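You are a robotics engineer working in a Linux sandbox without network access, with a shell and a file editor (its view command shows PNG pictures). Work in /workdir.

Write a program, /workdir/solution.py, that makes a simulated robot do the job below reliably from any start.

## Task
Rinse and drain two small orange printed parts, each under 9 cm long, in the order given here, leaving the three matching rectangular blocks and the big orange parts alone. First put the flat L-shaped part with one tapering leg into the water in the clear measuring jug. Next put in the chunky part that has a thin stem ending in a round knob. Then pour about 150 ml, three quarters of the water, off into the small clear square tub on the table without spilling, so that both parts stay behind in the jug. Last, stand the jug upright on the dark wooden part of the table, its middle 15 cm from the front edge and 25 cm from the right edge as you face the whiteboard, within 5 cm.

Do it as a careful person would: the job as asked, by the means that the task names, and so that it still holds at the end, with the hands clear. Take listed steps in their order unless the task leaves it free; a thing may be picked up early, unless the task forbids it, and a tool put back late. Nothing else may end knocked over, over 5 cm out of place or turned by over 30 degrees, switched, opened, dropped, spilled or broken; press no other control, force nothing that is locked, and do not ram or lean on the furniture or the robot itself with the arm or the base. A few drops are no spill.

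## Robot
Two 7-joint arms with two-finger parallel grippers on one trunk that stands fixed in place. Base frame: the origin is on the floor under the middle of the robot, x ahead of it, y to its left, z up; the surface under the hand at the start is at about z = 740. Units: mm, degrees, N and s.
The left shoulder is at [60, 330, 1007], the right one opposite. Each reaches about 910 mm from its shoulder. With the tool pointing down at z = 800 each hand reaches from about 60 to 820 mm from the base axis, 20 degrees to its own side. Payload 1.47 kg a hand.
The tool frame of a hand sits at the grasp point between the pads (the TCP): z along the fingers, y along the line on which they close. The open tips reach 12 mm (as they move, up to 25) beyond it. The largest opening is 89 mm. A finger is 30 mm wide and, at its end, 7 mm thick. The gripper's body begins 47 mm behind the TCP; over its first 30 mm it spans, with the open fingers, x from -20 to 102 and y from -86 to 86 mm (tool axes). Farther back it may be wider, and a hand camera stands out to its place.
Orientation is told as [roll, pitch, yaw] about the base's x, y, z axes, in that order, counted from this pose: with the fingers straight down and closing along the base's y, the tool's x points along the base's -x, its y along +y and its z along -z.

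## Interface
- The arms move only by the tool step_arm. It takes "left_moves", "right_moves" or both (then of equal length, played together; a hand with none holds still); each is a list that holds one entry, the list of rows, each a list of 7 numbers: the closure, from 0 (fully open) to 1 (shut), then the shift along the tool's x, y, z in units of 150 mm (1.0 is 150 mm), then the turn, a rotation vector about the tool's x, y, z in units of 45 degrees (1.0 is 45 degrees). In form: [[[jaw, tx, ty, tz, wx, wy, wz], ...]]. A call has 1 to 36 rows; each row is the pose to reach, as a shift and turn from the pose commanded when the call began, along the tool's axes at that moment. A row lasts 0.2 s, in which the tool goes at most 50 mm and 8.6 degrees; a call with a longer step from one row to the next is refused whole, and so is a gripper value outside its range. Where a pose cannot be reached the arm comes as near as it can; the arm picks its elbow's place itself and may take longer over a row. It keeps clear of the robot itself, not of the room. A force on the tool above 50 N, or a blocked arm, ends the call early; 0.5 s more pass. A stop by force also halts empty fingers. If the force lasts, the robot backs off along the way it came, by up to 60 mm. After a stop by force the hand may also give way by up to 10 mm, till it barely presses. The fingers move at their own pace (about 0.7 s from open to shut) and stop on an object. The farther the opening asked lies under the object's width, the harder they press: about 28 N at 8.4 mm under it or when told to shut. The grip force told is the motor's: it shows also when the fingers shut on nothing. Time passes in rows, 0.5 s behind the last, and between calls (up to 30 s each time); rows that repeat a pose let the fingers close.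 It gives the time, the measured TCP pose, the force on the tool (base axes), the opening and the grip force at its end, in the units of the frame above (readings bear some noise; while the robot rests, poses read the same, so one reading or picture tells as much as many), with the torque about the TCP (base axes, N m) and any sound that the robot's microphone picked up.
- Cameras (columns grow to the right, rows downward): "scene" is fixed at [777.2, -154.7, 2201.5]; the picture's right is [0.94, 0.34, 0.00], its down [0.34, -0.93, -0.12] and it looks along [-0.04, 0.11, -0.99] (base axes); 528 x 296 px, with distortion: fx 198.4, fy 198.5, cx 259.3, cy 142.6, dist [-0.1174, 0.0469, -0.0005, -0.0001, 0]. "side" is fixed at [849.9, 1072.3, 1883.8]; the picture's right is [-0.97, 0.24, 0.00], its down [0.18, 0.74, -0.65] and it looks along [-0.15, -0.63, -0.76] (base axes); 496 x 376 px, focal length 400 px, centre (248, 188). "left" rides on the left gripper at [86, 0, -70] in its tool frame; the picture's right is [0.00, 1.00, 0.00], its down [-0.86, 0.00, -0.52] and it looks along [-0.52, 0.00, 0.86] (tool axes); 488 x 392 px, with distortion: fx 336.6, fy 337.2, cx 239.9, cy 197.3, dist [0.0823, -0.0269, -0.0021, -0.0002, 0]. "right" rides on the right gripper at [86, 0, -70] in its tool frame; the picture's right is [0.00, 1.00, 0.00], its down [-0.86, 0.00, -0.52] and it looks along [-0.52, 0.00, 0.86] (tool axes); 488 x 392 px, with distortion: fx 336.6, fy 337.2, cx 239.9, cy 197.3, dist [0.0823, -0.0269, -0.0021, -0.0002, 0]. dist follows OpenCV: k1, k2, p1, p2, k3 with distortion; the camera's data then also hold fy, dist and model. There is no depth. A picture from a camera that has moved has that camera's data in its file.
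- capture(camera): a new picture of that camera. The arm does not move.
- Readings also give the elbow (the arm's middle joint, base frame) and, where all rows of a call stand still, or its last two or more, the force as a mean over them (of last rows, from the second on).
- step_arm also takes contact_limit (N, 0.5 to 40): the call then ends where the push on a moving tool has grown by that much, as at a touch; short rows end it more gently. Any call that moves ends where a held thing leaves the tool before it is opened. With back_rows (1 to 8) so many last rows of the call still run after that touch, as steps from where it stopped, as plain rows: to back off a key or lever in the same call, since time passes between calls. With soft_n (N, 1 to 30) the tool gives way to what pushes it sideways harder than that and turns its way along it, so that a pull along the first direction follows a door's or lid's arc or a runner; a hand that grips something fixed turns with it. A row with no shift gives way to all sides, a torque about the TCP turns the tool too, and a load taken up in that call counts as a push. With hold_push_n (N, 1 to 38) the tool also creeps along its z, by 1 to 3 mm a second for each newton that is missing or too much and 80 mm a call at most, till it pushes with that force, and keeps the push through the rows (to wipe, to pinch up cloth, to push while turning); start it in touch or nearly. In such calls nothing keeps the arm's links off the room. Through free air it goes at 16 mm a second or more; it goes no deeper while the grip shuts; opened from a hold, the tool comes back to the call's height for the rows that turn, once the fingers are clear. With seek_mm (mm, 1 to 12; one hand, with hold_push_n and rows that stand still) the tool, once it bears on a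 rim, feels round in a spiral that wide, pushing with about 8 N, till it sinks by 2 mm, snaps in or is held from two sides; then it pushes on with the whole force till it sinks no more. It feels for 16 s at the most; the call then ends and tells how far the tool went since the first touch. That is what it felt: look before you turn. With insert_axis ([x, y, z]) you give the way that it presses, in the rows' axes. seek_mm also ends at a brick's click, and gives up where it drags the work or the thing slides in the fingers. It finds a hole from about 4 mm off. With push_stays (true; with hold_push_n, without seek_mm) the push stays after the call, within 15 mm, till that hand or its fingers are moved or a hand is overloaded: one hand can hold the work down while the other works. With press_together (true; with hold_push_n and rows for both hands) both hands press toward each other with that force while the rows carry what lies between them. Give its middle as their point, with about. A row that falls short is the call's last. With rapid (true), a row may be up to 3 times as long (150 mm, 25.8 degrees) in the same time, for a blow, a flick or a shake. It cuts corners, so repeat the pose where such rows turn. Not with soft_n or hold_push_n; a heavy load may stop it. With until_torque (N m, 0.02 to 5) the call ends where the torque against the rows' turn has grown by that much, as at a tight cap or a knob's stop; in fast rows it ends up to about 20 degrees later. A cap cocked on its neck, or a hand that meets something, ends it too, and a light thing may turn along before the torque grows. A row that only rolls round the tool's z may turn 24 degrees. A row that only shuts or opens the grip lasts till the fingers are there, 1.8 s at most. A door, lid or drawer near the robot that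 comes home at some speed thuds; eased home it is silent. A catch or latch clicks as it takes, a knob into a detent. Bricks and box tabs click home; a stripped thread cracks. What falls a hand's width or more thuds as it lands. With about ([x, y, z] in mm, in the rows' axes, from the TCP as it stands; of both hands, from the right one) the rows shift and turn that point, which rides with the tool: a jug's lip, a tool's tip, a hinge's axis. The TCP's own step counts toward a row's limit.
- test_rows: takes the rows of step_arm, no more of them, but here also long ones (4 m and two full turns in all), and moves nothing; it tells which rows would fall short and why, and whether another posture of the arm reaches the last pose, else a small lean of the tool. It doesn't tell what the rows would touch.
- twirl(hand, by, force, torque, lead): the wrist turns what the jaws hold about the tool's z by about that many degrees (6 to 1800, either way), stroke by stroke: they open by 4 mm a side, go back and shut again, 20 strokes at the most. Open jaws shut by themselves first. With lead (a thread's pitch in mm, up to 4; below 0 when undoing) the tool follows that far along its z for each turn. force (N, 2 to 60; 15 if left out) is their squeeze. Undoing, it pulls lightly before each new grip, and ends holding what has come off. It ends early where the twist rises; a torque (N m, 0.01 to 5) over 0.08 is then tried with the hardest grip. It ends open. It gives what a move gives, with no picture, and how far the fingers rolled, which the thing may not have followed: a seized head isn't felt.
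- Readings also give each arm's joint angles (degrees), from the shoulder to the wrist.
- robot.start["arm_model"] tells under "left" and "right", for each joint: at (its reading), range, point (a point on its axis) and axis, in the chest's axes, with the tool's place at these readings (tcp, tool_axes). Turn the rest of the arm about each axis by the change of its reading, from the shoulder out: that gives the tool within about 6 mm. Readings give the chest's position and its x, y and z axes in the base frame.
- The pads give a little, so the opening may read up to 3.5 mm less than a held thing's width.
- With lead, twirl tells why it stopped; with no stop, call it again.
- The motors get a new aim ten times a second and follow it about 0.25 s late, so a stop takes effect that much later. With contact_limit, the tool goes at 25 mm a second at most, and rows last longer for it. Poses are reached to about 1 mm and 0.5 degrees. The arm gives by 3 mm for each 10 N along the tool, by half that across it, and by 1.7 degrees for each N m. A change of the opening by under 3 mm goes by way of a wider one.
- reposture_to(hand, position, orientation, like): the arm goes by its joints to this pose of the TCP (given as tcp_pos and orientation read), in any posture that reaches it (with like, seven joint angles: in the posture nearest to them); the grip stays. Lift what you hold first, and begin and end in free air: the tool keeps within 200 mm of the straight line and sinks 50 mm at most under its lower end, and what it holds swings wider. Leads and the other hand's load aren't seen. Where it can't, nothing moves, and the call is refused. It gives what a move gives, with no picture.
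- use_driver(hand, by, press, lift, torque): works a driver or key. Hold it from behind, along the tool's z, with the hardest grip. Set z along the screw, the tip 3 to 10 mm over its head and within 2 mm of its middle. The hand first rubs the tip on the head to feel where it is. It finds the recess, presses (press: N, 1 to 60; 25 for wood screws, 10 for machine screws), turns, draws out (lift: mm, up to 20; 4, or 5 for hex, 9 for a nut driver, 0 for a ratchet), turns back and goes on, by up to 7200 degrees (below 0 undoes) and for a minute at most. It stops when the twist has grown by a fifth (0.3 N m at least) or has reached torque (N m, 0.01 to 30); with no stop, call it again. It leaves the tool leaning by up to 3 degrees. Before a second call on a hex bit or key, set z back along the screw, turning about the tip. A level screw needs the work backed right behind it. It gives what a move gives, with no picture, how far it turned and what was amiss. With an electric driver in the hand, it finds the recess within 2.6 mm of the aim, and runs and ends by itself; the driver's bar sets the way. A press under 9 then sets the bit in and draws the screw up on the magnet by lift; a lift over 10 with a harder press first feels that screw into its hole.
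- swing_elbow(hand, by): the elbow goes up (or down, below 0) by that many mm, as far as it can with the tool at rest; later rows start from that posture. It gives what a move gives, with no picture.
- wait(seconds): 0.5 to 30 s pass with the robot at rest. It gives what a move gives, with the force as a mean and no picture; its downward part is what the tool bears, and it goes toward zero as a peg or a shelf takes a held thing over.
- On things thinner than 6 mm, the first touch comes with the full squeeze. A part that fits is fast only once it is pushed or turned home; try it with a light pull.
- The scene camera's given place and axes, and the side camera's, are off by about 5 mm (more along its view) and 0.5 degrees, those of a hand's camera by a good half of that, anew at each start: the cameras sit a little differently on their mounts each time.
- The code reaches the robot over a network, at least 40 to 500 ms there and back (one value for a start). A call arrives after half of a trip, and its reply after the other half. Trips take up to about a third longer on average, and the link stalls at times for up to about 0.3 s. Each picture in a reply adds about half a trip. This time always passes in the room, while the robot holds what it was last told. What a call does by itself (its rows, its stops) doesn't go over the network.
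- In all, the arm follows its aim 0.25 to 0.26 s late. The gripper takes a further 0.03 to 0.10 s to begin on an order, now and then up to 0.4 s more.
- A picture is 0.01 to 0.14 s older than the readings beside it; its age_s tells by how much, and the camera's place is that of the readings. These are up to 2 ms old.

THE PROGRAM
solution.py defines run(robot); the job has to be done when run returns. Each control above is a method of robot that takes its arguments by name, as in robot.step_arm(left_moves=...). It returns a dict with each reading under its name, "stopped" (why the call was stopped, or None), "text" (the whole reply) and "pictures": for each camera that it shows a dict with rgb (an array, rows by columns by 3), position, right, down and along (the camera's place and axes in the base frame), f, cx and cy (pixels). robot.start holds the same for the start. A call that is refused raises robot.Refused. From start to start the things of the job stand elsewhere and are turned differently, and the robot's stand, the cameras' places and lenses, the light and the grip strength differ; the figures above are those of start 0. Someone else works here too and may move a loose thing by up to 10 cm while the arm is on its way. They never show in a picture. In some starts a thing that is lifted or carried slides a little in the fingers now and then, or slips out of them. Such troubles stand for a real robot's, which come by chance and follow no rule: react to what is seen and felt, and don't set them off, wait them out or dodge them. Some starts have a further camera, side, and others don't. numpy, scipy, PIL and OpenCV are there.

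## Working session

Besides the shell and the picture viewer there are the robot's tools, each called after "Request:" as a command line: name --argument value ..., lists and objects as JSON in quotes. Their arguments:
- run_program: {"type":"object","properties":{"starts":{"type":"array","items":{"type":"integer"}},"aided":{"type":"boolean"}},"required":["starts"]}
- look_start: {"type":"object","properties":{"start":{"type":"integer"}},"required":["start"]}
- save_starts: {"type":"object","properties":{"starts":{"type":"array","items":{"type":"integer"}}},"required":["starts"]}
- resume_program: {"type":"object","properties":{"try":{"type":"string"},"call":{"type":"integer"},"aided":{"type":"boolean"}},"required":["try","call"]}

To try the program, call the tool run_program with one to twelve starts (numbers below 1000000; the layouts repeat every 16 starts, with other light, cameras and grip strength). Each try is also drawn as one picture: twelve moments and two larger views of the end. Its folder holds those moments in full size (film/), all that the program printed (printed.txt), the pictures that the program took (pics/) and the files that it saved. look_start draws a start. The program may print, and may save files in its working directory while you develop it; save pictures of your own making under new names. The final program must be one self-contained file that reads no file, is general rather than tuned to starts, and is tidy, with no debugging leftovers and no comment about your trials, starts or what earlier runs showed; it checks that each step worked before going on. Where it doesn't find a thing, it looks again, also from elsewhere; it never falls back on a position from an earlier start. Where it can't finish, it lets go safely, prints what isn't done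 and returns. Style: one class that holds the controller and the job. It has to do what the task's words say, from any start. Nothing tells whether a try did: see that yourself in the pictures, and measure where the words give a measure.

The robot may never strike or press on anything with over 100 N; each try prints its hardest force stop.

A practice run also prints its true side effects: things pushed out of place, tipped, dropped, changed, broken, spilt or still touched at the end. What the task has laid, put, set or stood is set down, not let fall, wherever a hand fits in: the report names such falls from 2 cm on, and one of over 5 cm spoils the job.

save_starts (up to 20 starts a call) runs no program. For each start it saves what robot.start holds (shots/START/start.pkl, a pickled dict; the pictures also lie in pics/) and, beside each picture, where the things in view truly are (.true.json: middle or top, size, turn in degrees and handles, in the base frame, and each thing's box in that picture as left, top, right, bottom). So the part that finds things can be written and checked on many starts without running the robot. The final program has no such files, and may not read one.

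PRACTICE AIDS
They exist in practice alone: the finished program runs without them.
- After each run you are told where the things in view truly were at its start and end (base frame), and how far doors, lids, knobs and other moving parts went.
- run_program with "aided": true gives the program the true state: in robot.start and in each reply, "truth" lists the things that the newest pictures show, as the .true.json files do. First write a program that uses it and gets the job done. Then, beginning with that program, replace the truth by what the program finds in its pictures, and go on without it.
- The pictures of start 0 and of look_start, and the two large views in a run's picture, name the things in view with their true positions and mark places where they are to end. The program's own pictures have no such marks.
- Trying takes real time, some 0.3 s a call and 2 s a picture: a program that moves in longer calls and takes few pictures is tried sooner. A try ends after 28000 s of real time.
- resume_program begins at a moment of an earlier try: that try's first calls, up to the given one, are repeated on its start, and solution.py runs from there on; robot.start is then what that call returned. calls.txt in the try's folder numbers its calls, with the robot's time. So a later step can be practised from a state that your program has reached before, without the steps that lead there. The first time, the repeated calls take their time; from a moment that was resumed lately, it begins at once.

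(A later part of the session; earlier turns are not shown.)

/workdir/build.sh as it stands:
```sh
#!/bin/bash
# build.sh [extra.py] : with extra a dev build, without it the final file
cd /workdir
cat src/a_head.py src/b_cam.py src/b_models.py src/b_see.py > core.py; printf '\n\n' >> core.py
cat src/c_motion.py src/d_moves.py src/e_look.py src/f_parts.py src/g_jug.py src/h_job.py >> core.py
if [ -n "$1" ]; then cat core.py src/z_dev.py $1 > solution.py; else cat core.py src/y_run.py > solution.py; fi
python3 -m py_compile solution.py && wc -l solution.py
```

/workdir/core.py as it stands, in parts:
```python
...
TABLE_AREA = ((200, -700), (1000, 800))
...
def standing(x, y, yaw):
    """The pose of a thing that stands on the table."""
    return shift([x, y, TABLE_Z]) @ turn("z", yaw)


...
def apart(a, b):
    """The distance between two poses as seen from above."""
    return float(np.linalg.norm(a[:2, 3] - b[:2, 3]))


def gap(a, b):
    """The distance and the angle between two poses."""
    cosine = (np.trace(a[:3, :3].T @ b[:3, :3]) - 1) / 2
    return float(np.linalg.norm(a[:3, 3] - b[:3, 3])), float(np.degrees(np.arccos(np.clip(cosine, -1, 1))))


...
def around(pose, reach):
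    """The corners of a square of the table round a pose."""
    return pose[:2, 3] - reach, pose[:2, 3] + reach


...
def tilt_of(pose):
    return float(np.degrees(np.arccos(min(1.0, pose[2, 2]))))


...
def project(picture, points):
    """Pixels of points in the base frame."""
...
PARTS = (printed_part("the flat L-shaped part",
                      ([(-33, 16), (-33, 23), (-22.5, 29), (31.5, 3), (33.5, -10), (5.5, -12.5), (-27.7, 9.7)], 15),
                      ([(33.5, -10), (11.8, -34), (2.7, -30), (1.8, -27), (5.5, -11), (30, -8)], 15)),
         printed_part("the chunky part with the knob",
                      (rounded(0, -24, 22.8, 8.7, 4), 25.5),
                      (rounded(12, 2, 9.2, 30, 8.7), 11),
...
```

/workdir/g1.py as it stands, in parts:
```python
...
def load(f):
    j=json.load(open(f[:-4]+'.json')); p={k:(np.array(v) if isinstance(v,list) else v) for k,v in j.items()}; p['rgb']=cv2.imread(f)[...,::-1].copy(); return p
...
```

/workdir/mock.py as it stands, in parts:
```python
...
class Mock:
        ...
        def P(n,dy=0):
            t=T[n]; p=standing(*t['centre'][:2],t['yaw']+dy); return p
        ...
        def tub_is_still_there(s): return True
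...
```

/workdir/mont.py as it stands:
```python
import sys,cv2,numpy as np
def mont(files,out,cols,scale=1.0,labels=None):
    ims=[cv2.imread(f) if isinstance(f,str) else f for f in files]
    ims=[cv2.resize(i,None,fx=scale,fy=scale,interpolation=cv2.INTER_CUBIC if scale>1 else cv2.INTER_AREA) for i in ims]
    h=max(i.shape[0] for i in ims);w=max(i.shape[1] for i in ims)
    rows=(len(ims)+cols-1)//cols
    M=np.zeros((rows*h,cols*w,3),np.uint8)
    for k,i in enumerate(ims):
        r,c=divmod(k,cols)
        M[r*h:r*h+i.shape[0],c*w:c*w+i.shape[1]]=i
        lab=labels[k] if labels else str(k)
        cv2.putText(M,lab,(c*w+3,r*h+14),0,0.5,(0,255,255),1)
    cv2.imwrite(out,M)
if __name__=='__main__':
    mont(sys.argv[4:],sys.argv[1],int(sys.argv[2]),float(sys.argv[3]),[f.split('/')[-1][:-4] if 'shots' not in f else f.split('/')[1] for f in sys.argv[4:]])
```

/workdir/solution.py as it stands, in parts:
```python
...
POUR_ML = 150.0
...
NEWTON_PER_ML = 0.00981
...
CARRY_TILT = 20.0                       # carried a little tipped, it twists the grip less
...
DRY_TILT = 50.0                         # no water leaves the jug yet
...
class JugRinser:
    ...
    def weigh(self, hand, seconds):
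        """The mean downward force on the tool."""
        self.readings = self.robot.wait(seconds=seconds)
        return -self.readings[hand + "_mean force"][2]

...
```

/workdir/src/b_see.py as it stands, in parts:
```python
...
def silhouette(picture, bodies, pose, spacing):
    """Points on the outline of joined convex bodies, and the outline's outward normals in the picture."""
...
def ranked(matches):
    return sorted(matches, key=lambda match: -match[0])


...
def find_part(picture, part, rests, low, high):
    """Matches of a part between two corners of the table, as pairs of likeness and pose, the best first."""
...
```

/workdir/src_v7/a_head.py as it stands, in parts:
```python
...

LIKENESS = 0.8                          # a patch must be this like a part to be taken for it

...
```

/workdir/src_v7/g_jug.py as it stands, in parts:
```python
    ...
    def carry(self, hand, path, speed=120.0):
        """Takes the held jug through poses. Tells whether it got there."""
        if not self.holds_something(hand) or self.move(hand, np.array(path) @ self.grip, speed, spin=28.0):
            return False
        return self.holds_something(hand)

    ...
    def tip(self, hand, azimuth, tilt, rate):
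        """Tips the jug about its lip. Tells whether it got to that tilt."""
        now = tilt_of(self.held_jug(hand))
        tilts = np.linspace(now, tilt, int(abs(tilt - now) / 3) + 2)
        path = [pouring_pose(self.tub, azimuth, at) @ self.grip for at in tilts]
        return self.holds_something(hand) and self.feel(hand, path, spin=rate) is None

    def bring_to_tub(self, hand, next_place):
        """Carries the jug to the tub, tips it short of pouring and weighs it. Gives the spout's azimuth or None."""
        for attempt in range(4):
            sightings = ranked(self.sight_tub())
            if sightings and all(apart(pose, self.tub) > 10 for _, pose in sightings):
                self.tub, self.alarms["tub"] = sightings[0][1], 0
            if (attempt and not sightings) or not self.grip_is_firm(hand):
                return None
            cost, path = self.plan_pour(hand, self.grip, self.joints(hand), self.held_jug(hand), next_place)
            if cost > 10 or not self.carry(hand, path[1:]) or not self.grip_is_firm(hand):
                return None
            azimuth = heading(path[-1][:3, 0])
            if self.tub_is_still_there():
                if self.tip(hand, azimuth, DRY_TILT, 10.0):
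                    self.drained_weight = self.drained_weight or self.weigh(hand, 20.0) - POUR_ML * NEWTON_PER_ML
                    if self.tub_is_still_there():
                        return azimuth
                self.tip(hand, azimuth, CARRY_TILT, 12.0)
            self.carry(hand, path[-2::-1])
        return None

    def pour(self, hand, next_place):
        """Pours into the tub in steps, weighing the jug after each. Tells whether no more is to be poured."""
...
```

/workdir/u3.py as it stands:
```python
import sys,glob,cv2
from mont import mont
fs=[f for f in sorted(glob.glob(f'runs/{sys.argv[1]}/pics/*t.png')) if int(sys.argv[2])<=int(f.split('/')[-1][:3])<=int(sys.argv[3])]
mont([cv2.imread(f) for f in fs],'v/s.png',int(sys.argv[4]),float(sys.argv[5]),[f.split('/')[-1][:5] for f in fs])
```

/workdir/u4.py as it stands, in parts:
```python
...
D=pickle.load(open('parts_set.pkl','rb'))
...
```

View /workdir/v/s.png

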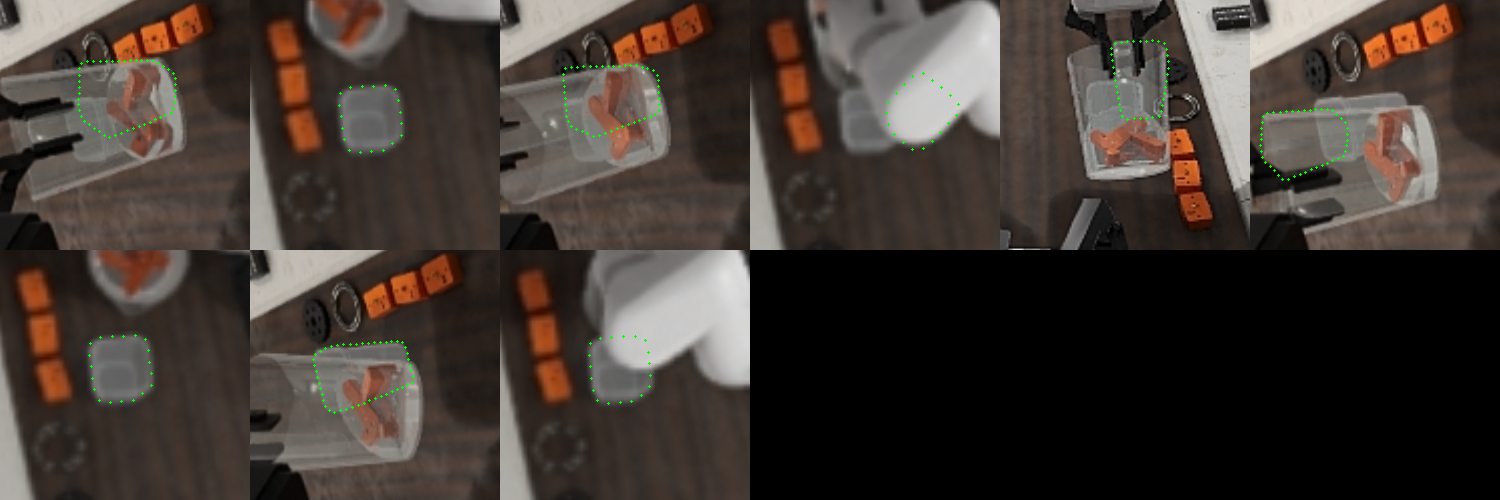

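```bash
cd /workdir && python3 - <<'EOF'
p='src/g_jug.py'; s=open(p).read()
old=s[s.index('            if self.tub_is_still_there():\n                if self.tip('):s.index('            self.carry(hand, path[-2::-1])')]
s=s.replace(old,'''            if self.tip_over_tub(hand, azimuth):
                return azimuth
''')
s=s.replace('''    def bring_to_tub(self, hand, next_place):
        """Carries the jug to the tub, tips it short of pouring and weighs it. Gives the spout's azimuth or None."""
''','''    def tip_over_tub(self, hand, azimuth):
        """Tips the jug short of pouring and weighs it. Tells whether the tub is under it, and tips it back if not.

        The tipped jug may hide the tub, so the second time it is enough to have seen the tub just before.
        """
        for again in (False, True):
            if not self.tub_is_still_there():
                break
            if self.tip(hand, azimuth, DRY_TILT, 10.0):
                self.drained_weight = self.drained_weight or self.weigh(hand, 20.0) - POUR_ML * NEWTON_PER_ML
                if again or self.tub_is_still_there():
                    return True
            self.tip(hand, azimuth, CARRY_TILT, 12.0)
        return False

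    def bring_to_tub(self, hand, next_place):
        """Carries the jug to the tub and holds it ready to pour. Gives the spout's azimuth or None."""
''')
open(p,'w').write(s)
EOF
./build.sh; awk 'length>120' solution.py; diff final_032.py solution.py | grep -c '^[<>]'; sed -n 1,200p mock.py
```

```text
1309 solution.py
67
import pickle,json,time,sys,copy,os
exec(open('/workdir/core.py').read()); exec(open('/workdir/src/z_dev.py').read())
_pin={}
class Mock:
    class Refused(Exception): pass
    def __init__(s,n,rng=None):
        s.start=pickle.load(open(f'/workdir/shots/{n}/start.pkl','rb')); s.r={k:v for k,v in s.start.items() if k!='pictures'}
        s.k=JugRinser(s); s.k.readings=s.r; s.w={'left':0,'right':0}; s.weight=3.95; s.r['time']=0.
        T={t['name']:t for t in json.load(open(f'/workdir/shots/{n}/pics/000_scene.true.json'))['things']}
        def P(n,dy=0):
            t=T[n]; p=standing(*t['centre'][:2],t['yaw']+dy); return p
        s.true={'the jug':P('measuring jug',180)@shift([15,0,0]),'the tub':P('empty parts tub'),PARTS[0]['name']:P('printed gripper finger')@PARTS[0]['rests'][0],PARTS[1]['name']:P('printed pivot arm')@PARTS[1]['rests'][0]}
        w=T['work table']['top']; s.goal=np.array([w[0]-343,w[1]-360]); s.held=None; s.worst=0
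        if isinstance(rng,tuple): s.true[rng[0]]=nudge(s.true[rng[0]],rng[1])
        elif rng is not None:
            for k in s.true:
                for _ in range(100):
                    a=rng.uniform(0,6.28); p=nudge(s.true[k],[*(rng.uniform(50,100)*np.array([np.cos(a),np.sin(a)])),rng.uniform(-40,40)])
                    if p[0,3]>s.goal[0]-90 and all(apart(p,q)>125 for kk,q in s.true.items() if kk!=k): s.true[k]=p; break
    def set(s,h,j):
        tcp,tool,_,_=s.k.forward(h,j[None]); s.r[h+'_joint angles']=j.tolist(); s.r[h+'_tcp_pos']=tcp[0].tolist()
        s.r[h+'_orientation']=Rotation.from_matrix(tool[0]@ZERO_ORIENTATION).as_euler('xyz',degrees=True).tolist()
    def out(s,stopped=None): return dict(s.r,stopped=stopped,text='')
    def step_arm(s,left_moves=None,right_moves=None,contact_limit=None):
        h='left' if left_moves else 'right'; rows=(left_moves or right_moves)[0]; P=s.k.pose(h); j=s.k.joints(h); prev=np.eye(4); why=None
        assert 1<=len(rows)<=36,len(rows)
        for r in rows:
            d=shift(np.array(r[1:4])*150); d[:3,:3]=Rotation.from_rotvec(np.array(r[4:])*45,degrees=True).as_matrix()
            g=gap(prev,d); assert g[0]<=50 and g[1]<=8.6,g; prev=d
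            j,st=s.k.solve(h,P@d,j[None],4); j=j[0]; s.worst=max(s.worst,st[0]%10); s.r['time']+=max(0.2,g[0]/25 if contact_limit else 0)
            if s.held and contact_limit and (P@d@s.held[1])[2,3]<739: why='touch'; break
        s.set(h,j); s.r['time']+=0.7; c=rows[-1][0]; s.r[h+'_gripper_width']=s.w[h] if c==1 else 89*(1-c)
        if s.held and s.held[0]==h:
            p=s.k.pose(h)@s.held[1]; s.true['the jug']=p; s.weight=min(s.weight,np.interp(np.degrees(np.arccos(min(1,p[2,2]))),[62,68,73,83],[3.95,3.2,2.55,2.2]))
            if c<1: s.held=None; s.true['the jug']=standing(*p[:2,3],heading(p[:3,0]))
        elif c==1 and s.w[h]==21.5: s.held=h,np.linalg.inv(s.k.pose(h))@s.true['the jug']
        return s.out(why)
    def reposture_to(s,hand,position,orientation,like): s.set(hand,np.array(like)); s.r['time']+=4; return s.out()
    def wait(s,seconds):
        s.r['time']+=seconds
        for h in HANDS: s.r[h+'_mean force']=[0,0,-s.weight]
        return s.out()
    def capture(s,camera):
        p=s.k.pose(camera); ax=CAMERA_AXES@p[:3,:3].T
        return dict(pictures={camera:dict(rgb=np.full((392,488,3),200,np.uint8),position=apply(p,CAMERA_PLACE),right=ax[0],down=ax[1],along=ax[2],f=337,cx=240,cy=197)})
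def seen(pic,p):
    u=project(pic,p[:3,3]); return 30<u[0]<460 and 20<u[1]<300
def play(n,rng=None,show=False):
    m=Mock(n,rng); g=globals(); area=[0]
    g['find_vessel']=lambda pic,v,lo,hi,e=():(0.6,m.true[v['name']]) if seen(pic,m.true[v['name']]) else (0,None)
    g['find_part']=lambda pic,p,r,lo,hi:[(0.9,m.true[p['name']])] if seen(pic,m.true[p['name']]) else []
    g['find_corner']=lambda pic:(0.4,standing(*(m.goal-[150,250]),0)); g['orange_in']=lambda *a:area[0] if a[2]>40 else 0; g['_find_grip']=lambda pic,tool,grip,known=():(0.8,grip)
    class C(Dev):
        def log(s,*a,loud=False):
            if show or loud or a[0] in('hold',) or str(a[0]).startswith('tip') and '-> 50' in a[0]: s.lines.append('%.0f '%s.readings['time']+' '.join(str(x) for x in a))
        def dump(s): pass
        def pinch(s,h,grasp,w,o): m.w[h]=w; return super().pinch(h,grasp,w,o)
        def release(s,*a): area[0]+=1500; return super().release(*a)
        def jug_is_still_there(s,h): return True
        def take_jug(s,h,*a): m.w[h]=21.5; return super().take_jug(h,*a)
        def watch_tub(s,h): s.park(s.other(h))
        def tub_is_still_there(s): return True
    c=C(m); c.known_pinches=_pin; t=time.time(); print('==',n,*[_p(p) for p in m.true.values()]); c.do_job()
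    print('  '+'\n  '.join(c.lines)); print('  end %.0f s, cpu %.0f, worst %.2f'%(m.r['time'],time.time()-t,m.worst),apply(m.true['the jug'],JUG_MIDDLE)[:2]-m.goal)
if __name__=='__main__':
    if sys.argv[1]=='show': play(int(sys.argv[2]),show=True)
    elif sys.argv[1]=='move':
        for n in map(int,sys.argv[6:]): play(n,('the '+sys.argv[2],[float(x) for x in sys.argv[3:6]]))
    elif sys.argv[1]=='all':
        for n in range(16): play(n)
    else:
        for k in range(int(sys.argv[1]),int(sys.argv[2])): play(k%16,np.random.default_rng(k))
```

```bash
cd /workdir && python3 mock.py move tub 0 0 0 5 13 2>&1 | tail -14; cat > u8.py <<'EOF'
from u4 import *
from g1 import load
import glob
def job(n):
    it=D[n]; p=it['pic']; part=PARTS[it['k']]; near=standing(*it['true']['centre'][:2],0)
    m=find_part(p,part,part['rests'][:None if it['true']['tilt']>5 else 1],*around(near,130))
    return m[0][0],gap(m[0][1],it['base'][1])
def job2(f):
    p=load(f); near=standing(744,389,0); t=time.time()
    m=find_part(p,PARTS[0],PARTS[0]['rests'],*TABLE_AREA)
    g=[x[0] for x in m if apart(x[1],near)<25]; b=[x[0] for x in m if apart(x[1],near)>=25]
    return '%s %.2f|%.2f %.0fs'%(f.split('/')[-1][:5],max(g+[0]),max(b+[0]),time.time()-t)
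if __name__=='__main__':
    ok=[n for n in range(len(D)) if D[n]['base'] and D[n]['base'][0]>0.65]
    with Pool(2) as P:
        R=P.map(job,ok,4); print(*P.map(job2,sorted(glob.glob('runs/032_start87/pics/*t.png'))[6:26]),sep='; ')
    print(np.sort([r[0] for r in R])[:12].round(3)); print([(D[n]['name'],np.round(r[1])) for n,r in zip(ok,R) if r[1][0]>2.5 or r[1][1]>4])
EOF
time OMP_NUM_THREADS=1 OPENBLAS_NUM_THREADS=1 timeout 500 python3 u8.py
```

```text
== 5 (482 -110 90) (467 218 82) (699 187 -64) (762 -188 162)
The job is done. By weight, 146 ml were poured off.
  130 hold (array([430.,   0., 180.]), 'left', array([-67.,   0., 124.]), array([ 55.,  46.,  -7.,  56.,   3.,  81., -41.])) 2s
  163 tip az 90 -> 50.0 True [  31.   -6.  -20.  133.   56.   57. -112.]
  246 poured True 146 ml
  268 hold (array([ 420., -270.]), 'right', array([-72.,   0., 125.]), array([31., 19., -4., 98., 15., 72., 52.])) 1s
  end 322 s, cpu 10, worst 0.29 [-0.  0.]
== 13 (412 -11 -113) (370 160 179) (629 372 6) (658 18 23)
The job is done. By weight, 146 ml were poured off.
  133 hold (array([ 370., -170.]), 'left', array([-72.,   0., 125.]), array([ 32.,   1.,  -5., 123.,  18.,  56.,  84.])) 3s
  172 tip az 67 -> 50.0 True [ 51. -22. -20. 143.  33.  57. -99.]
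  256 poured True 146 ml
  end 287 s, cpu 8, worst 0.31 [-0. -0.]
014_l 0.86|0.76 5s; 020_l 0.85|0.66 2s; 024_l 0.92|0.00 3s; 028_r 0.00|0.73 4s; 032_l 0.88|0.78 5s; 034_l 0.90|0.00 3s; 038_r 0.00|0.53 2s; 042_l 0.00|0.80 3s; 046_r 0.00|0.75 3s; 050_l 0.00|0.65 2s; 054_r 0.00|0.65 2s; 058_l 0.87|0.74 5s; 062_r 0.00|0.72 4s; 066_l 0.89|0.79 4s; 071_l 0.96|0.63 3s; 074_l 0.93|0.00 3s; 077_l 0.89|0.00 3s; 080_r 0.00|0.51 2s; 084_l 0.00|0.80 3s; 087_r 0.00|0.76 3s
[0.845 0.855 0.859 0.86  0.862 0.872 0.873 0.875 0.878 0.879 0.88  0.881]
[('032_start87:020', array([3., 2.])), ('032_start87:071', array([3., 1.]))]
real	3m29.432s
user	6m48.498s
sys	0m1.062s
```

```bash
cd /workdir && cat > u9.py <<'EOF'
from u4 import *
from g1 import load
import glob,json
NM=['printed gripper finger','printed pivot arm']
def job(a):
    f,k=a; p=load(f); s=f.split('start')[1].split('/')[0]; T={}
    for g in glob.glob(f"shots/{s}/pics/*.true.json"):
        for t in json.load(open(g))['things']: T[t['name']]=t
    m=[x for x in find_part(p,PARTS[k],PARTS[k]['rests'],*TABLE_AREA) if apart(x[1],standing(*T[NM[k]]['centre'][:2],0))>40 and apart(x[1],standing(*T['measuring jug']['centre'][:2],0))>70]
    return (m[0][0],f,k,m[0][1]) if m else (0,f,k,None)
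if __name__=='__main__':
    fs=['runs/032_start87/pics/042_left.png','runs/032_start87/pics/084_left.png','runs/032_start87/pics/066_left.png']
    for s in range(81,93):
        if s==87: continue
        L=[f for f in sorted(glob.glob(f'runs/032_start{s}/pics/*t.png')) if 0<int(f.split('/')[-1][:3])<62]
        fs+=[f for f in L if json.load(open(f[:-4]+'.json'))['position'][2]<1000 and json.load(open(f[:-4]+'.json'))['position'][0]>560][:2]+[L[0],L[4]]
    with Pool(2) as P: R=ranked(P.map(job,[(f,k) for f in fs for k in (0,1)],2))
    tiles=[]
    for v,f,k,pose in R[:12]:
        p=load(f); d=np.linalg.norm(pose[:3,3]-p['position']); print(f,'LT'[k],int(d),int(tilt_of(pose)),'%.3f'%v)
        u=project(p,pose[:3,3]);r=55*p['f']/d
        M=np.array([[64/r,0,64-u[0]*64/r],[0,64/r,64-u[1]*64/r]])
        a=cv2.warpAffine(p['rgb'][...,::-1].copy(),M,(128,128))
        for q in project(p,silhouette(p,PARTS[k]['bodies'],pose,3)[0]): cv2.circle(a,tuple(int(v) for v in M@[*q,1]),1,(0,255,0),-1)
        tiles.append(a)
    cv2.imwrite('v/s.png',np.hstack(tiles))
EOF
time OMP_NUM_THREADS=1 OPENBLAS_NUM_THREADS=1 timeout 500 python3 u9.py
```

```text
runs/032_start85/pics/036_left.png L 214 0 0.971
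runs/032_start88/pics/034_left.png L 205 0 0.966
runs/032_start87/pics/084_left.png L 629 90 0.804
runs/032_start87/pics/042_left.png L 629 90 0.802
runs/032_start87/pics/066_left.png L 547 0 0.786
runs/032_start85/pics/014_left.png T 525 90 0.786
runs/032_start91/pics/051_right.png L 215 90 0.783
runs/032_start82/pics/050_right.png L 200 90 0.775
runs/032_start81/pics/049_right.png L 189 90 0.773
runs/032_start88/pics/014_left.png L 658 0 0.771
runs/032_start90/pics/048_right.png L 198 90 0.770
runs/032_start84/pics/014_left.png L 687 0 0.769
real	2m36.093s
user	5m1.260s
sys	0m0.392s
```

View /workdir/v/s.png

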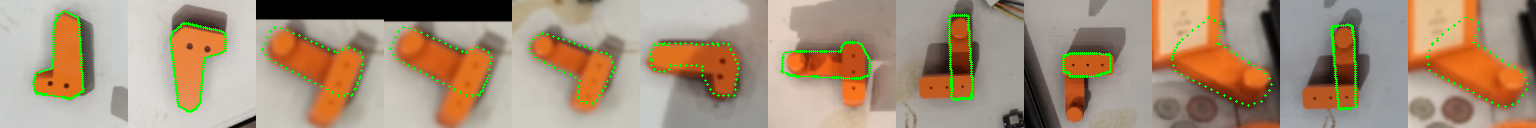

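```bash
cd /workdir && sed -i 's/^LIKENESS = 0.8   /LIKENESS = 0.81  /' src/a_head.py && ./build.sh && grep -n '^LIKENESS' solution.py && cp solution.py final_033.py && rm -rf src_v8 && cp -r src src_v8 && mkdir -p keep && cp -r runs/032_start8[5-9] keep/
```

```text
1309 solution.py
69:LIKENESS = 0.81                         # a patch must be this like a part to be taken for it
```

Request:
run_program --starts '[87,93,94,95,96,97,98,99,100,101,102,103]'

```text
start 87: the program ran to its end; ended at 521 s after 201 calls; force stops 0; side effects: none; picture: runs/035_start87/film.png
truly, at the start (base frame, mm): printed gripper finger middle [744.0, 389.0, 747.0], turned 132.0 degrees; measuring jug middle [483.0, -25.0, 812.0], turned -90.0 degrees; printed pivot arm middle [695.0, 46.0, 753.0], turned -23.0 degrees; empty parts tub middle [453.0, 117.0, 782.0], turned -75.0 degrees; work table top [762.0, 190.0, 740.0], turned -90.0 degrees
truly, at the end (base frame, mm): printed gripper finger middle [432.0, -129.0, 775.0], turned 179.0 degrees; measuring jug middle [425.0, -170.0, 812.0], turned -109.0 degrees; printed pivot arm middle [410.0, -148.0, 777.0], turned -57.0 degrees; empty parts tub middle [453.0, 117.0, 782.0], turned -75.0 degrees; work table top [762.0, 190.0, 740.0], turned -90.0 degrees; harness wire middle [582.0, -571.0, 772.0]; cycloid disc middle [562.0, 480.0, 744.0], turned -90.0 degrees; harness wire middle [568.0, -576.0, 756.0]; harness wire middle [593.0, -595.0, 772.0]
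truly, parts that move: block three brass insert slides from 0 (shut) to 4 (open) mm: 0 at the start, 0 to 0 on the way, 0 at the end; block two brass insert slides from 0 (shut) to 4 (open) mm: 0 at the start, 0 to 0 on the way, 0 at the end; block one brass insert slides from 0 (shut) to 4 (open) mm: 0 at the start, 0 to 0 on the way, 0 at the end; motor six rotor turns from 0 (shut) to 360 (open) degrees: 0 at the start, 0 to 0 on the way, 0 at the end
The job is done. By weight, 160 ml were poured off.

start 93: the program ran to its end; ended at 398 s after 146 calls; force stops 0; side effects: none; picture: runs/035_start93/film.png
truly, at the start (base frame, mm): printed gripper finger middle [629.0, 372.0, 747.0], turned 6.0 degrees; measuring jug middle [418.0, 3.0, 812.0], turned 67.0 degrees; printed pivot arm middle [658.0, 18.0, 753.0], turned 23.0 degrees; empty parts tub middle [370.0, 160.0, 782.0], turned 179.0 degrees; work table top [713.0, 190.0, 740.0], turned -90.0 degrees; block two brass insert middle [500.0, 235.0, 757.0], slid to 0.0 (shut 0.0, open 4.0); block one brass insert middle [500.0, 300.0, 757.0], slid to 0.0 (shut 0.0, open 4.0); printed mount block middle [500.0, 235.0, 748.0], turned -95.0 degrees; block three brass insert middle [500.0, 170.0, 757.0], slid to 0.0 (shut 0.0, open 4.0); printed mount block middle [500.0, 300.0, 748.0], turned -86.0 degrees; printed mount block middle [500.0, 170.0, 748.0], turned -87.0 degrees; new ring bearing middle [512.0, 390.0, 743.0], turned -90.0 degrees
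truly, at the end (base frame, mm): printed gripper finger middle [407.0, -136.0, 799.0], turned 148.0 degrees; measuring jug middle [379.0, -177.0, 812.0], turned -113.0 degrees; printed pivot arm middle [396.0, -149.0, 767.0], turned 142.0 degrees; empty parts tub middle [370.0, 160.0, 782.0], turned 179.0 degrees; work table top [713.0, 190.0, 740.0], turned -90.0 degrees; harness wire middle [532.0, -571.0, 772.0]; cycloid disc middle [512.0, 480.0, 744.0], turned -90.0 degrees; heat shrink pack middle [667.0, -640.0, 872.0], turned -90.0 degrees; harness wire middle [543.0, -595.0, 772.0]; harness wire middle [518.0, -576.0, 756.0]; harness wire middle [540.0, -607.0, 767.0]; harness wire middle [542.0, -559.0, 755.0]; new ring bearing middle [512.0, 390.0, 743.0], turned -90.0 degrees; harness wire middle [531.0, -649.0, 773.0]; block one brass insert middle [500.0, 300.0, 757.0], slid to 0.0 (shut 0.0, open 4.0)
truly, parts that move: block two brass insert slides from 0 (shut) to 4 (open) mm: 0 at the start, 0 to 0 on the way, 0 at the end; block one brass insert slides from 0 (shut) to 4 (open) mm: 0 at the start, 0 to 0 on the way, 0 at the end; block three brass insert slides from 0 (shut) to 4 (open) mm: 0 at the start, 0 to 0 on the way, 0 at the end; motor six rotor turns from 0 (shut) to 360 (open) degrees: 0 at the start, 0 to 0 on the way, 0 at the end; iron heat key slides from 0 (shut) to 2 (open) mm: -0 at the start, -0 to -0 on the way, -0 at the end
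The job is done. By weight, 145 ml were poured off.

start 94: the program ran to its end; ended at 366 s after 128 calls; force stops 0; side effects: none; picture: runs/035_start94/film.png
truly, at the start (base frame, mm): printed gripper finger middle [663.0, 214.0, 747.0], turned 150.0 degrees; measuring jug middle [425.0, -120.0, 812.0], turned 62.0 degrees; printed pivot arm middle [632.0, -116.0, 753.0], turned 12.0 degrees; empty parts tub middle [398.0, 228.0, 782.0], turned -49.0 degrees; work table top [713.0, 90.0, 740.0], turned -90.0 degrees; block two brass insert middle [500.0, 135.0, 757.0], slid to 0.0 (shut 0.0, open 4.0); block one brass insert middle [500.0, 200.0, 757.0], slid to 0.0 (shut 0.0, open 4.0); signal wire middle [544.0, -116.0, 741.0]; block three brass insert middle [500.0, 70.0, 757.0], slid to 0.0 (shut 0.0, open 4.0); printed mount block middle [500.0, 135.0, 748.0], turned -95.0 degrees; signal wire middle [546.0, -114.0, 741.0]; printed mount block middle [500.0, 200.0, 748.0], turned -86.0 degrees; bus adapter board middle [611.0, -220.0, 746.0], turned 164.0 degrees; voltage converter board middle [607.0, -324.0, 748.0], turned 118.0 degrees; printed mount block middle [500.0, 70.0, 748.0], turned -87.0 degrees; bus adapter board middle [612.0, -270.0, 746.0], turned -29.0 degrees
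truly, at the end (base frame, mm): printed gripper finger middle [426.0, -256.0, 775.0], turned -81.0 degrees; measuring jug middle [383.0, -275.0, 812.0], turned -138.0 degrees; printed pivot arm middle [385.0, -252.0, 777.0], turned -19.0 degrees; empty parts tub middle [398.0, 228.0, 782.0], turned -49.0 degrees; work table top [713.0, 90.0, 740.0], turned -90.0 degrees; cycloid disc middle [512.0, 380.0, 744.0], turned -90.0 degrees; harness wire middle [532.0, -671.0, 772.0]
truly, parts that move: block two brass insert slides from 0 (shut) to 4 (open) mm: 0 at the start, 0 to 0 on the way, 0 at the end; block one brass insert slides from 0 (shut) to 4 (open) mm: 0 at the start, 0 to 0 on the way, 0 at the end; block three brass insert slides from 0 (shut) to 4 (open) mm: 0 at the start, 0 to 0 on the way, 0 at the end; motor six rotor turns from 0 (shut) to 360 (open) degrees: 0 at the start, 0 to 0 on the way, 0 at the end
The job is done. By weight, 144 ml were poured off.

start 95: the program ran to its end; ended at 323 s after 119 calls; force stops 0; side effects: none; picture: runs/035_start95/film.png
truly, at the start (base frame, mm): printed gripper finger middle [747.0, 271.0, 747.0], turned 29.0 degrees; measuring jug middle [532.0, -75.0, 812.0], turned -90.0 degrees; printed pivot arm middle [826.0, -111.0, 753.0], turned 97.0 degrees; empty parts tub middle [464.0, 86.0, 782.0], turned 137.0 degrees; work table top [813.0, 140.0, 740.0], turned -90.0 degrees
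truly, at the end (base frame, mm): printed gripper finger middle [439.0, -216.0, 776.0], turned 12.0 degrees; measuring jug middle [480.0, -225.0, 812.0], turned -50.0 degrees; printed pivot arm middle [478.0, -203.0, 782.0], turned 52.0 degrees; empty parts tub middle [464.0, 86.0, 782.0], turned 137.0 degrees; work table top [813.0, 140.0, 740.0], turned -90.0 degrees
truly, parts that move: block two brass insert slides from 0 (shut) to 4 (open) mm: 0 at the start, 0 to 0 on the way, 0 at the end; block three brass insert slides from 0 (shut) to 4 (open) mm: 0 at the start, 0 to 0 on the way, 0 at the end; block one brass insert slides from 0 (shut) to 4 (open) mm: 0 at the start, 0 to 0 on the way, 0 at the end; motor six rotor turns from 0 (shut) to 360 (open) degrees: 0 at the start, 0 to 0 on the way, 0 at the end
The job is done. By weight, 152 ml were poured off.

start 96: the program ran to its end; ended at 326 s after 118 calls; force stops 0; side effects: none; picture: runs/035_start96/film.png
truly, at the start (base frame, mm): printed gripper finger middle [684.0, 448.0, 747.0], turned -92.0 degrees; measuring jug middle [483.0, -25.0, 812.0], turned -90.0 degrees; printed pivot arm middle [679.0, 2.0, 753.0], turned -21.0 degrees; empty parts tub middle [457.0, 135.0, 782.0], turned -2.0 degrees; work table top [762.0, 190.0, 740.0], turned -90.0 degrees; signal wire middle [594.0, -16.0, 741.0]; signal wire middle [596.0, -14.0, 741.0]; bus adapter board middle [661.0, -120.0, 746.0], turned 164.0 degrees; bus adapter board middle [662.0, -170.0, 746.0], turned -29.0 degrees; voltage converter board middle [657.0, -224.0, 748.0], turned 118.0 degrees; block three brass insert middle [550.0, 170.0, 757.0], slid to 0.0 (shut 0.0, open 4.0)
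truly, at the end (base frame, mm): printed gripper finger middle [447.0, -143.0, 763.0], turned 144.0 degrees; measuring jug middle [429.0, -173.0, 812.0], turned -130.0 degrees; printed pivot arm middle [450.0, -174.0, 777.0], turned -29.0 degrees; empty parts tub middle [457.0, 135.0, 782.0], turned -2.0 degrees; work table top [762.0, 190.0, 740.0], turned -90.0 degrees; harness wire middle [582.0, -571.0, 772.0]; cycloid disc middle [562.0, 480.0, 744.0], turned -90.0 degrees; harness wire middle [568.0, -576.0, 756.0]; harness wire middle [593.0, -595.0, 772.0]
truly, parts that move: block three brass insert slides from 0 (shut) to 4 (open) mm: 0 at the start, 0 to 0 on the way, 0 at the end; block two brass insert slides from 0 (shut) to 4 (open) mm: 0 at the start, 0 to 0 on the way, 0 at the end; block one brass insert slides from 0 (shut) to 4 (open) mm: 0 at the start, 0 to 0 on the way, 0 at the end; motor six rotor turns from 0 (shut) to 360 (open) degrees: 0 at the start, 0 to 0 on the way, 0 at the end
The job is done. By weight, 146 ml were poured off.

start 97: the program ran to its end; ended at 404 s after 151 calls; force stops 0; side effects: none; picture: runs/035_start97/film.png
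truly, at the start (base frame, mm): printed gripper finger middle [669.0, 512.0, 747.0], turned -177.0 degrees; measuring jug middle [433.0, -25.0, 812.0], turned -90.0 degrees; printed pivot arm middle [762.0, -38.0, 753.0], turned 78.0 degrees; empty parts tub middle [383.0, 285.0, 782.0], turned -146.0 degrees; work table top [712.0, 190.0, 740.0], turned -90.0 degrees; block one brass insert middle [500.0, 300.0, 757.0], slid to 0.0 (shut 0.0, open 4.0); block two brass insert middle [500.0, 235.0, 757.0], slid to 0.0 (shut 0.0, open 4.0); printed mount block middle [500.0, 300.0, 748.0], turned -86.0 degrees; printed mount block middle [500.0, 235.0, 748.0], turned -95.0 degrees; block three brass insert middle [500.0, 170.0, 757.0], slid to 0.0 (shut 0.0, open 4.0); new ring bearing middle [512.0, 390.0, 743.0], turned -90.0 degrees; printed mount block middle [500.0, 170.0, 748.0], turned -87.0 degrees; cycloid disc middle [512.0, 480.0, 744.0], turned -90.0 degrees; long printed link middle [726.0, 178.0, 759.0], turned -175.0 degrees; signal wire middle [544.0, -16.0, 741.0]; signal wire middle [546.0, -14.0, 741.0]
truly, at the end (base frame, mm): printed gripper finger middle [394.0, -142.0, 759.0], turned -21.0 degrees; measuring jug middle [377.0, -170.0, 812.0], turned -110.0 degrees; printed pivot arm middle [369.0, -143.0, 784.0], turned 119.0 degrees; empty parts tub middle [383.0, 285.0, 782.0], turned -147.0 degrees; work table top [712.0, 190.0, 740.0], turned -90.0 degrees; harness wire middle [532.0, -571.0, 772.0]; cycloid disc middle [512.0, 480.0, 744.0], turned -90.0 degrees; heat shrink pack middle [667.0, -640.0, 872.0], turned -90.0 degrees; harness wire middle [543.0, -595.0, 772.0]; harness wire middle [518.0, -576.0, 756.0]; harness wire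 middle [540.0, -607.0, 767.0]; harness wire middle [542.0, -558.0, 755.0]; new ring bearing middle [512.0, 390.0, 743.0], turned -90.0 degrees; harness wire middle [531.0, -649.0, 773.0]; block one brass insert middle [500.0, 300.0, 757.0], slid to 0.0 (shut 0.0, open 4.0)
truly, parts that move: block one brass insert slides from 0 (shut) to 4 (open) mm: 0 at the start, 0 to 0 on the way, 0 at the end; block two brass insert slides from 0 (shut) to 4 (open) mm: 0 at the start, 0 to 0 on the way, 0 at the end; block three brass insert slides from 0 (shut) to 4 (open) mm: 0 at the start, 0 to 0 on the way, 0 at the end; motor six rotor turns from 0 (shut) to 360 (open) degrees: 0 at the start, 0 to 0 on the way, 0 at the end; trip button slides from 0 (shut) to 3 (open) mm: -0 at the start, -0 to -0 on the way, -0 at the end; iron heat key slides from 0 (shut) to 2 (open) mm: -0 at the start, -0 to -0 on the way, -0 at the end; press carriage slides from 0 (shut) to 32 (open) mm: -0 at the start, -0 to -0 on the way, -0 at the end
The job is done. By weight, 149 ml were poured off.

start 98: the program ran to its end; ended at 341 s after 117 calls; force stops 0; side effects: none; picture: runs/035_start98/film.png
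truly, at the start (base frame, mm): printed gripper finger middle [672.0, 304.0, 747.0], turned -131.0 degrees; measuring jug middle [482.0, -125.0, 812.0], turned -90.0 degrees; printed pivot arm middle [770.0, -200.0, 753.0], turned -118.0 degrees; empty parts tub middle [423.0, 162.0, 782.0], turned -146.0 degrees; work table top [763.0, 90.0, 740.0], turned -90.0 degrees
truly, at the end (base frame, mm): printed gripper finger middle [402.0, -245.0, 764.0], turned -136.0 degrees; measuring jug middle [428.0, -271.0, 812.0], turned -50.0 degrees; printed pivot arm middle [413.0, -230.0, 797.0], turned -117.0 degrees; empty parts tub middle [423.0, 162.0, 782.0], turned -146.0 degrees; work table top [763.0, 90.0, 740.0], turned -90.0 degrees
truly, parts that move: block three brass insert slides from 0 (shut) to 4 (open) mm: 0 at the start, 0 to 0 on the way, 0 at the end; block two brass insert slides from 0 (shut) to 4 (open) mm: 0 at the start, 0 to 0 on the way, 0 at the end; block one brass insert slides from 0 (shut) to 4 (open) mm: 0 at the start, 0 to 0 on the way, 0 at the end; motor six rotor turns from 0 (shut) to 360 (open) degrees: 0 at the start, 0 to 0 on the way, 0 at the end
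The job is done. By weight, 150 ml were poured off.

start 99: the program ran to its end; ended at 361 s after 135 calls; force stops 0; side effects: none; picture: runs/035_start99/film.png
truly, at the start (base frame, mm): printed gripper finger middle [761.0, 242.0, 747.0], turned 118.0 degrees; measuring jug middle [532.0, -125.0, 812.0], turned -90.0 degrees; printed pivot arm middle [745.0, -25.0, 753.0], turned -159.0 degrees; empty parts tub middle [487.0, 163.0, 782.0], turned -13.0 degrees; work table top [813.0, 90.0, 740.0], turned -90.0 degrees
truly, at the end (base frame, mm): printed gripper finger middle [463.0, -243.0, 759.0], turned 31.0 degrees; measuring jug middle [477.0, -274.0, 812.0], turned -50.0 degrees; printed pivot arm middle [453.0, -274.0, 782.0], turned -162.0 degrees; empty parts tub middle [487.0, 163.0, 782.0], turned -13.0 degrees; work table top [813.0, 90.0, 740.0], turned -90.0 degrees
truly, parts that move: block three brass insert slides from 0 (shut) to 4 (open) mm: 0 at the start, 0 to 0 on the way, 0 at the end; block two brass insert slides from 0 (shut) to 4 (open) mm: 0 at the start, 0 to 0 on the way, 0 at the end; block one brass insert slides from 0 (shut) to 4 (open) mm: 0 at the start, 0 to 0 on the way, 0 at the end; motor six rotor turns from 0 (shut) to 360 (open) degrees: 0 at the start, 0 to 0 on the way, 0 at the end
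The job is done. By weight, 148 ml were poured off.

start 100: the program ran to its end; ended at 373 s after 118 calls; force stops 0; side effects: none; picture: runs/035_start100/film.png
truly, at the start (base frame, mm): printed gripper finger middle [666.0, 213.0, 747.0], turned -8.0 degrees; measuring jug middle [462.0, -121.0, 812.0], turned 135.0 degrees; printed pivot arm middle [694.0, -127.0, 753.0], turned -103.0 degrees; empty parts tub middle [415.0, 41.0, 782.0], turned -6.0 degrees; work table top [763.0, 90.0, 740.0], turned -90.0 degrees; block three brass insert middle [550.0, 70.0, 757.0], slid to 0.0 (shut 0.0, open 4.0); signal wire middle [594.0, -116.0, 741.0]; signal wire middle [596.0, -114.0, 741.0]; printed mount block middle [550.0, 70.0, 748.0], turned -87.0 degrees; printed mount block middle [550.0, 135.0, 748.0], turned -95.0 degrees; block one brass insert middle [550.0, 200.0, 757.0], slid to 0.0 (shut 0.0, open 4.0); bus adapter board middle [661.0, -220.0, 746.0], turned 164.0 degrees; printed mount block middle [550.0, 200.0, 748.0], turned -86.0 degrees; bus adapter board middle [662.0, -270.0, 746.0], turned -29.0 degrees; voltage converter board middle [657.0, -324.0, 748.0], turned 118.0 degrees
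truly, at the end (base frame, mm): printed gripper finger middle [418.0, -242.0, 759.0], turned 4.0 degrees; measuring jug middle [422.0, -274.0, 812.0], turned -65.0 degrees; printed pivot arm middle [394.0, -268.0, 777.0], turned 4.0 degrees; empty parts tub middle [415.0, 41.0, 782.0], turned -6.0 degrees; work table top [763.0, 90.0, 740.0], turned -90.0 degrees
truly, parts that move: block three brass insert slides from 0 (shut) to 4 (open) mm: 0 at the start, 0 to 0 on the way, 0 at the end; block one brass insert slides from 0 (shut) to 4 (open) mm: 0 at the start, 0 to 0 on the way, 0 at the end; block two brass insert slides from 0 (shut) to 4 (open) mm: 0 at the start, 0 to 0 on the way, 0 at the end; motor six rotor turns from 0 (shut) to 360 (open) degrees: 0 at the start, 0 to 0 on the way, 0 at the end
The job is done. By weight, 153 ml were poured off.

start 101: the program ran to its end; ended at 442 s after 181 calls; force stops 0; side effects: none; picture: runs/035_start101/film.png
truly, at the start (base frame, mm): printed gripper finger middle [699.0, 187.0, 747.0], turned -64.0 degrees; measuring jug middle [482.0, -125.0, 812.0], turned -90.0 degrees; printed pivot arm middle [762.0, -188.0, 753.0], turned 162.0 degrees; empty parts tub middle [467.0, 218.0, 782.0], turned 82.0 degrees; work table top [763.0, 90.0, 740.0], turned -90.0 degrees; rubber stud cap middle [674.0, 626.0, 765.0], turned -176.0 degrees; reset lever middle [701.0, 628.0, 771.0], turned to 0.3 degrees (shut 0.0, open 35.0); trip button middle [711.0, 600.0, 776.0], slid to -0.0 (shut 0.0, open 3.0); circuit breaker middle [707.0, 616.0, 757.0], turned -176.0 degrees; rubber stud cap middle [741.0, 605.0, 765.0], turned -176.0 degrees; signal wire middle [594.0, -116.0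, 741.0]; signal wire middle [596.0, -114.0, 741.0]
truly, at the end (base frame, mm): printed gripper finger middle [406.0, -268.0, 751.0], turned 162.0 degrees; measuring jug middle [426.0, -275.0, 812.0], turned -11.0 degrees; printed pivot arm middle [433.0, -259.0, 777.0], turned 111.0 degrees; empty parts tub middle [467.0, 218.0, 782.0], turned 82.0 degrees; work table top [763.0, 90.0, 740.0], turned -90.0 degrees
truly, parts that move: reset lever turns from 0 (shut) to 35 (open) degrees: 0.3 at the start, 0.3 to 0.3 on the way, 0.3 at the end; trip button slides from 0 (shut) to 3 (open) mm: -0 at the start, -0 to -0 on the way, -0 at the end; block three brass insert slides from 0 (shut) to 4 (open) mm: 0 at the start, 0 to 0 on the way, 0 at the end; block two brass insert slides from 0 (shut) to 4 (open) mm: 0 at the start, 0 to 0 on the way, 0 at the end; block one brass insert slides from 0 (shut) to 4 (open) mm: 0 at the start, 0 to 0 on the way, 0 at the end; motor six rotor turns from 0 (shut) to 360 (open) degrees: 0 at the start, 0 to 0 on the way, 0 at the end
The job is done. By weight, 155 ml were poured off.

start 102: the program ran to its end; ended at 316 s after 117 calls; force stops 0; side effects: none; picture: runs/035_start102/film.png
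truly, at the start (base frame, mm): printed gripper finger middle [674.0, 323.0, 747.0], turned -8.0 degrees; measuring jug middle [433.0, -225.0, 812.0], turned -90.0 degrees; printed pivot arm middle [832.0, -274.0, 753.0], turned 11.0 degrees; empty parts tub middle [393.0, 84.0, 782.0], turned -141.0 degrees; work table top [712.0, -10.0, 740.0], turned -90.0 degrees; block two brass insert middle [500.0, 35.0, 757.0], slid to 0.0 (shut 0.0, open 4.0); printed mount block middle [500.0, 100.0, 748.0], turned -86.0 degrees; printed mount block middle [500.0, 35.0, 748.0], turned -95.0 degrees; block three brass insert middle [500.0, -30.0, 757.0], slid to 0.0 (shut 0.0, open 4.0); printed mount block middle [500.0, -30.0, 748.0], turned -87.0 degrees; new ring bearing middle [512.0, 190.0, 743.0], turned -90.0 degrees
truly, at the end (base frame, mm): printed gripper finger middle [368.0, -372.0, 751.0], turned -12.0 degrees; measuring jug middle [385.0, -373.0, 812.0], turned -70.0 degrees; printed pivot arm middle [375.0, -345.0, 769.0], turned 107.0 degrees; empty parts tub middle [393.0, 84.0, 782.0], turned -141.0 degrees; work table top [712.0, -10.0, 740.0], turned -90.0 degrees; rubber stud cap middle [624.0, 527.0, 765.0], turned -176.0 degrees
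truly, parts that move: block two brass insert slides from 0 (shut) to 4 (open) mm: 0 at the start, 0 to 0 on the way, 0 at the end; block three brass insert slides from 0 (shut) to 4 (open) mm: 0 at the start, 0 to 0 on the way, 0 at the end; block one brass insert slides from 0 (shut) to 4 (open) mm: 0 at the start, 0 to 0 on the way, 0 at the end; trip button slides from 0 (shut) to 3 (open) mm: -0 at the start, -0 to -0 on the way, -0 at the end; reset lever turns from 0 (shut) to 35 (open) degrees: 0.3 at the start, 0.3 to 0.3 on the way, 0.3 at the end; iron heat key slides from 0 (shut) to 2 (open) mm: -0 at the start, -0 to -0 on the way, -0 at the end; press carriage slides from 0 (shut) to 32 (open) mm: -0 at the start, -0 to -0 on the way, -0 at the end
The job is done. By weight, 153 ml were poured off.

start 103: the program ran to its end; ended at 361 s after 129 calls; force stops 0; side effects: none; picture: runs/035_start103/film.png
truly, at the start (base frame, mm): printed gripper finger middle [744.0, 389.0, 747.0], turned 132.0 degrees; measuring jug middle [482.0, -25.0, 812.0], turned -90.0 degrees; printed pivot arm middle [695.0, 46.0, 753.0], turned -23.0 degrees; empty parts tub middle [453.0, 117.0, 782.0], turned -75.0 degrees; work table top [763.0, 190.0, 740.0], turned -90.0 degrees
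truly, at the end (base frame, mm): printed gripper finger middle [403.0, -185.0, 759.0], turned 132.0 degrees; measuring jug middle [436.0, -173.0, 812.0], turned 11.0 degrees; printed pivot arm middle [410.0, -159.0, 777.0], turned 132.0 degrees; empty parts tub middle [453.0, 117.0, 782.0], turned -75.0 degrees; work table top [763.0, 190.0, 740.0], turned -90.0 degrees; harness wire middle [582.0, -571.0, 772.0]; cycloid disc middle [562.0, 480.0, 744.0], turned -90.0 degrees; harness wire middle [568.0, -576.0, 756.0]; harness wire middle [593.0, -595.0, 772.0]
truly, parts that move: block three brass insert slides from 0 (shut) to 4 (open) mm: 0 at the start, 0 to 0 on the way, 0 at the end; block two brass insert slides from 0 (shut) to 4 (open) mm: 0 at the start, 0 to 0 on the way, 0 at the end; block one brass insert slides from 0 (shut) to 4 (open) mm: 0 at the start, 0 to 0 on the way, 0 at the end; motor six rotor turns from 0 (shut) to 360 (open) degrees: 0 at the start, 0 to 0 on the way, 0 at the end
The job is done. By weight, 146 ml were poured off.
```

```bash
cd /workdir && python3 - <<'EOF'
import numpy as np
R={87:((762,190),(425,-170),-109,(432,-129),(410,-148)),93:((713,190),(379,-177),-113,(407,-136),(396,-149)),94:((713,90),(383,-275),-138,(426,-256),(385,-252)),95:((813,140),(480,-225),-50,(439,-216),(478,-203)),96:((762,190),(429,-173),-130,(447,-143),(450,-174)),97:((712,190),(377,-170),-110,(394,-142),(369,-143)),98:((763,90),(428,-271),-50,(402,-245),(413,-230)),99:((813,90),(477,-274),-50,(463,-243),(453,-274)),100:((763,90),(422,-274),-65,(418,-242),(394,-268)),101:((763,90),(426,-275),-11,(406,-268),(433,-259)),102:((712,-10),(385,-373),-70,(368,-372),(375,-345)),103:((763,190),(436,-173),11,(403,-185),(410,-159))}
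for s,(t,j,yaw,a,b) in R.items():
    g=np.add(t,(-343,-360)); c=np.array(j)-15*np.array([np.cos(np.radians(yaw)),np.sin(np.radians(yaw))])
    print(s,'jug off goal %.0f (foot %.0f); parts from jug axis %.0f %.0f'%(np.linalg.norm(j-g),np.linalg.norm(c-g),np.linalg.norm(a-c),np.linalg.norm(b-c)))
EOF
python3 u3.py 035_start87 12 400 10 0.32
```

```text
87 jug off goal 6 (foot 18); parts from jug axis 27 21
93 jug off goal 11 (foot 16); parts from jug axis 35 18
94 jug off goal 14 (foot 25); parts from jug axis 33 16
95 jug off goal 11 (foot 7); parts from jug axis 31 13
96 jug off goal 10 (foot 21); parts from jug axis 20 17
97 jug off goal 8 (foot 19); parts from jug axis 18 18
98 jug off goal 8 (foot 11); parts from jug axis 22 30
99 jug off goal 8 (foot 8); parts from jug axis 20 18
100 jug off goal 4 (foot 11); parts from jug axis 19 23
101 jug off goal 8 (foot 9); parts from jug axis 7 25
102 jug off goal 16 (foot 16); parts from jug axis 18 15
103 jug off goal 16 (foot 6); parts from jug axis 20 20
```

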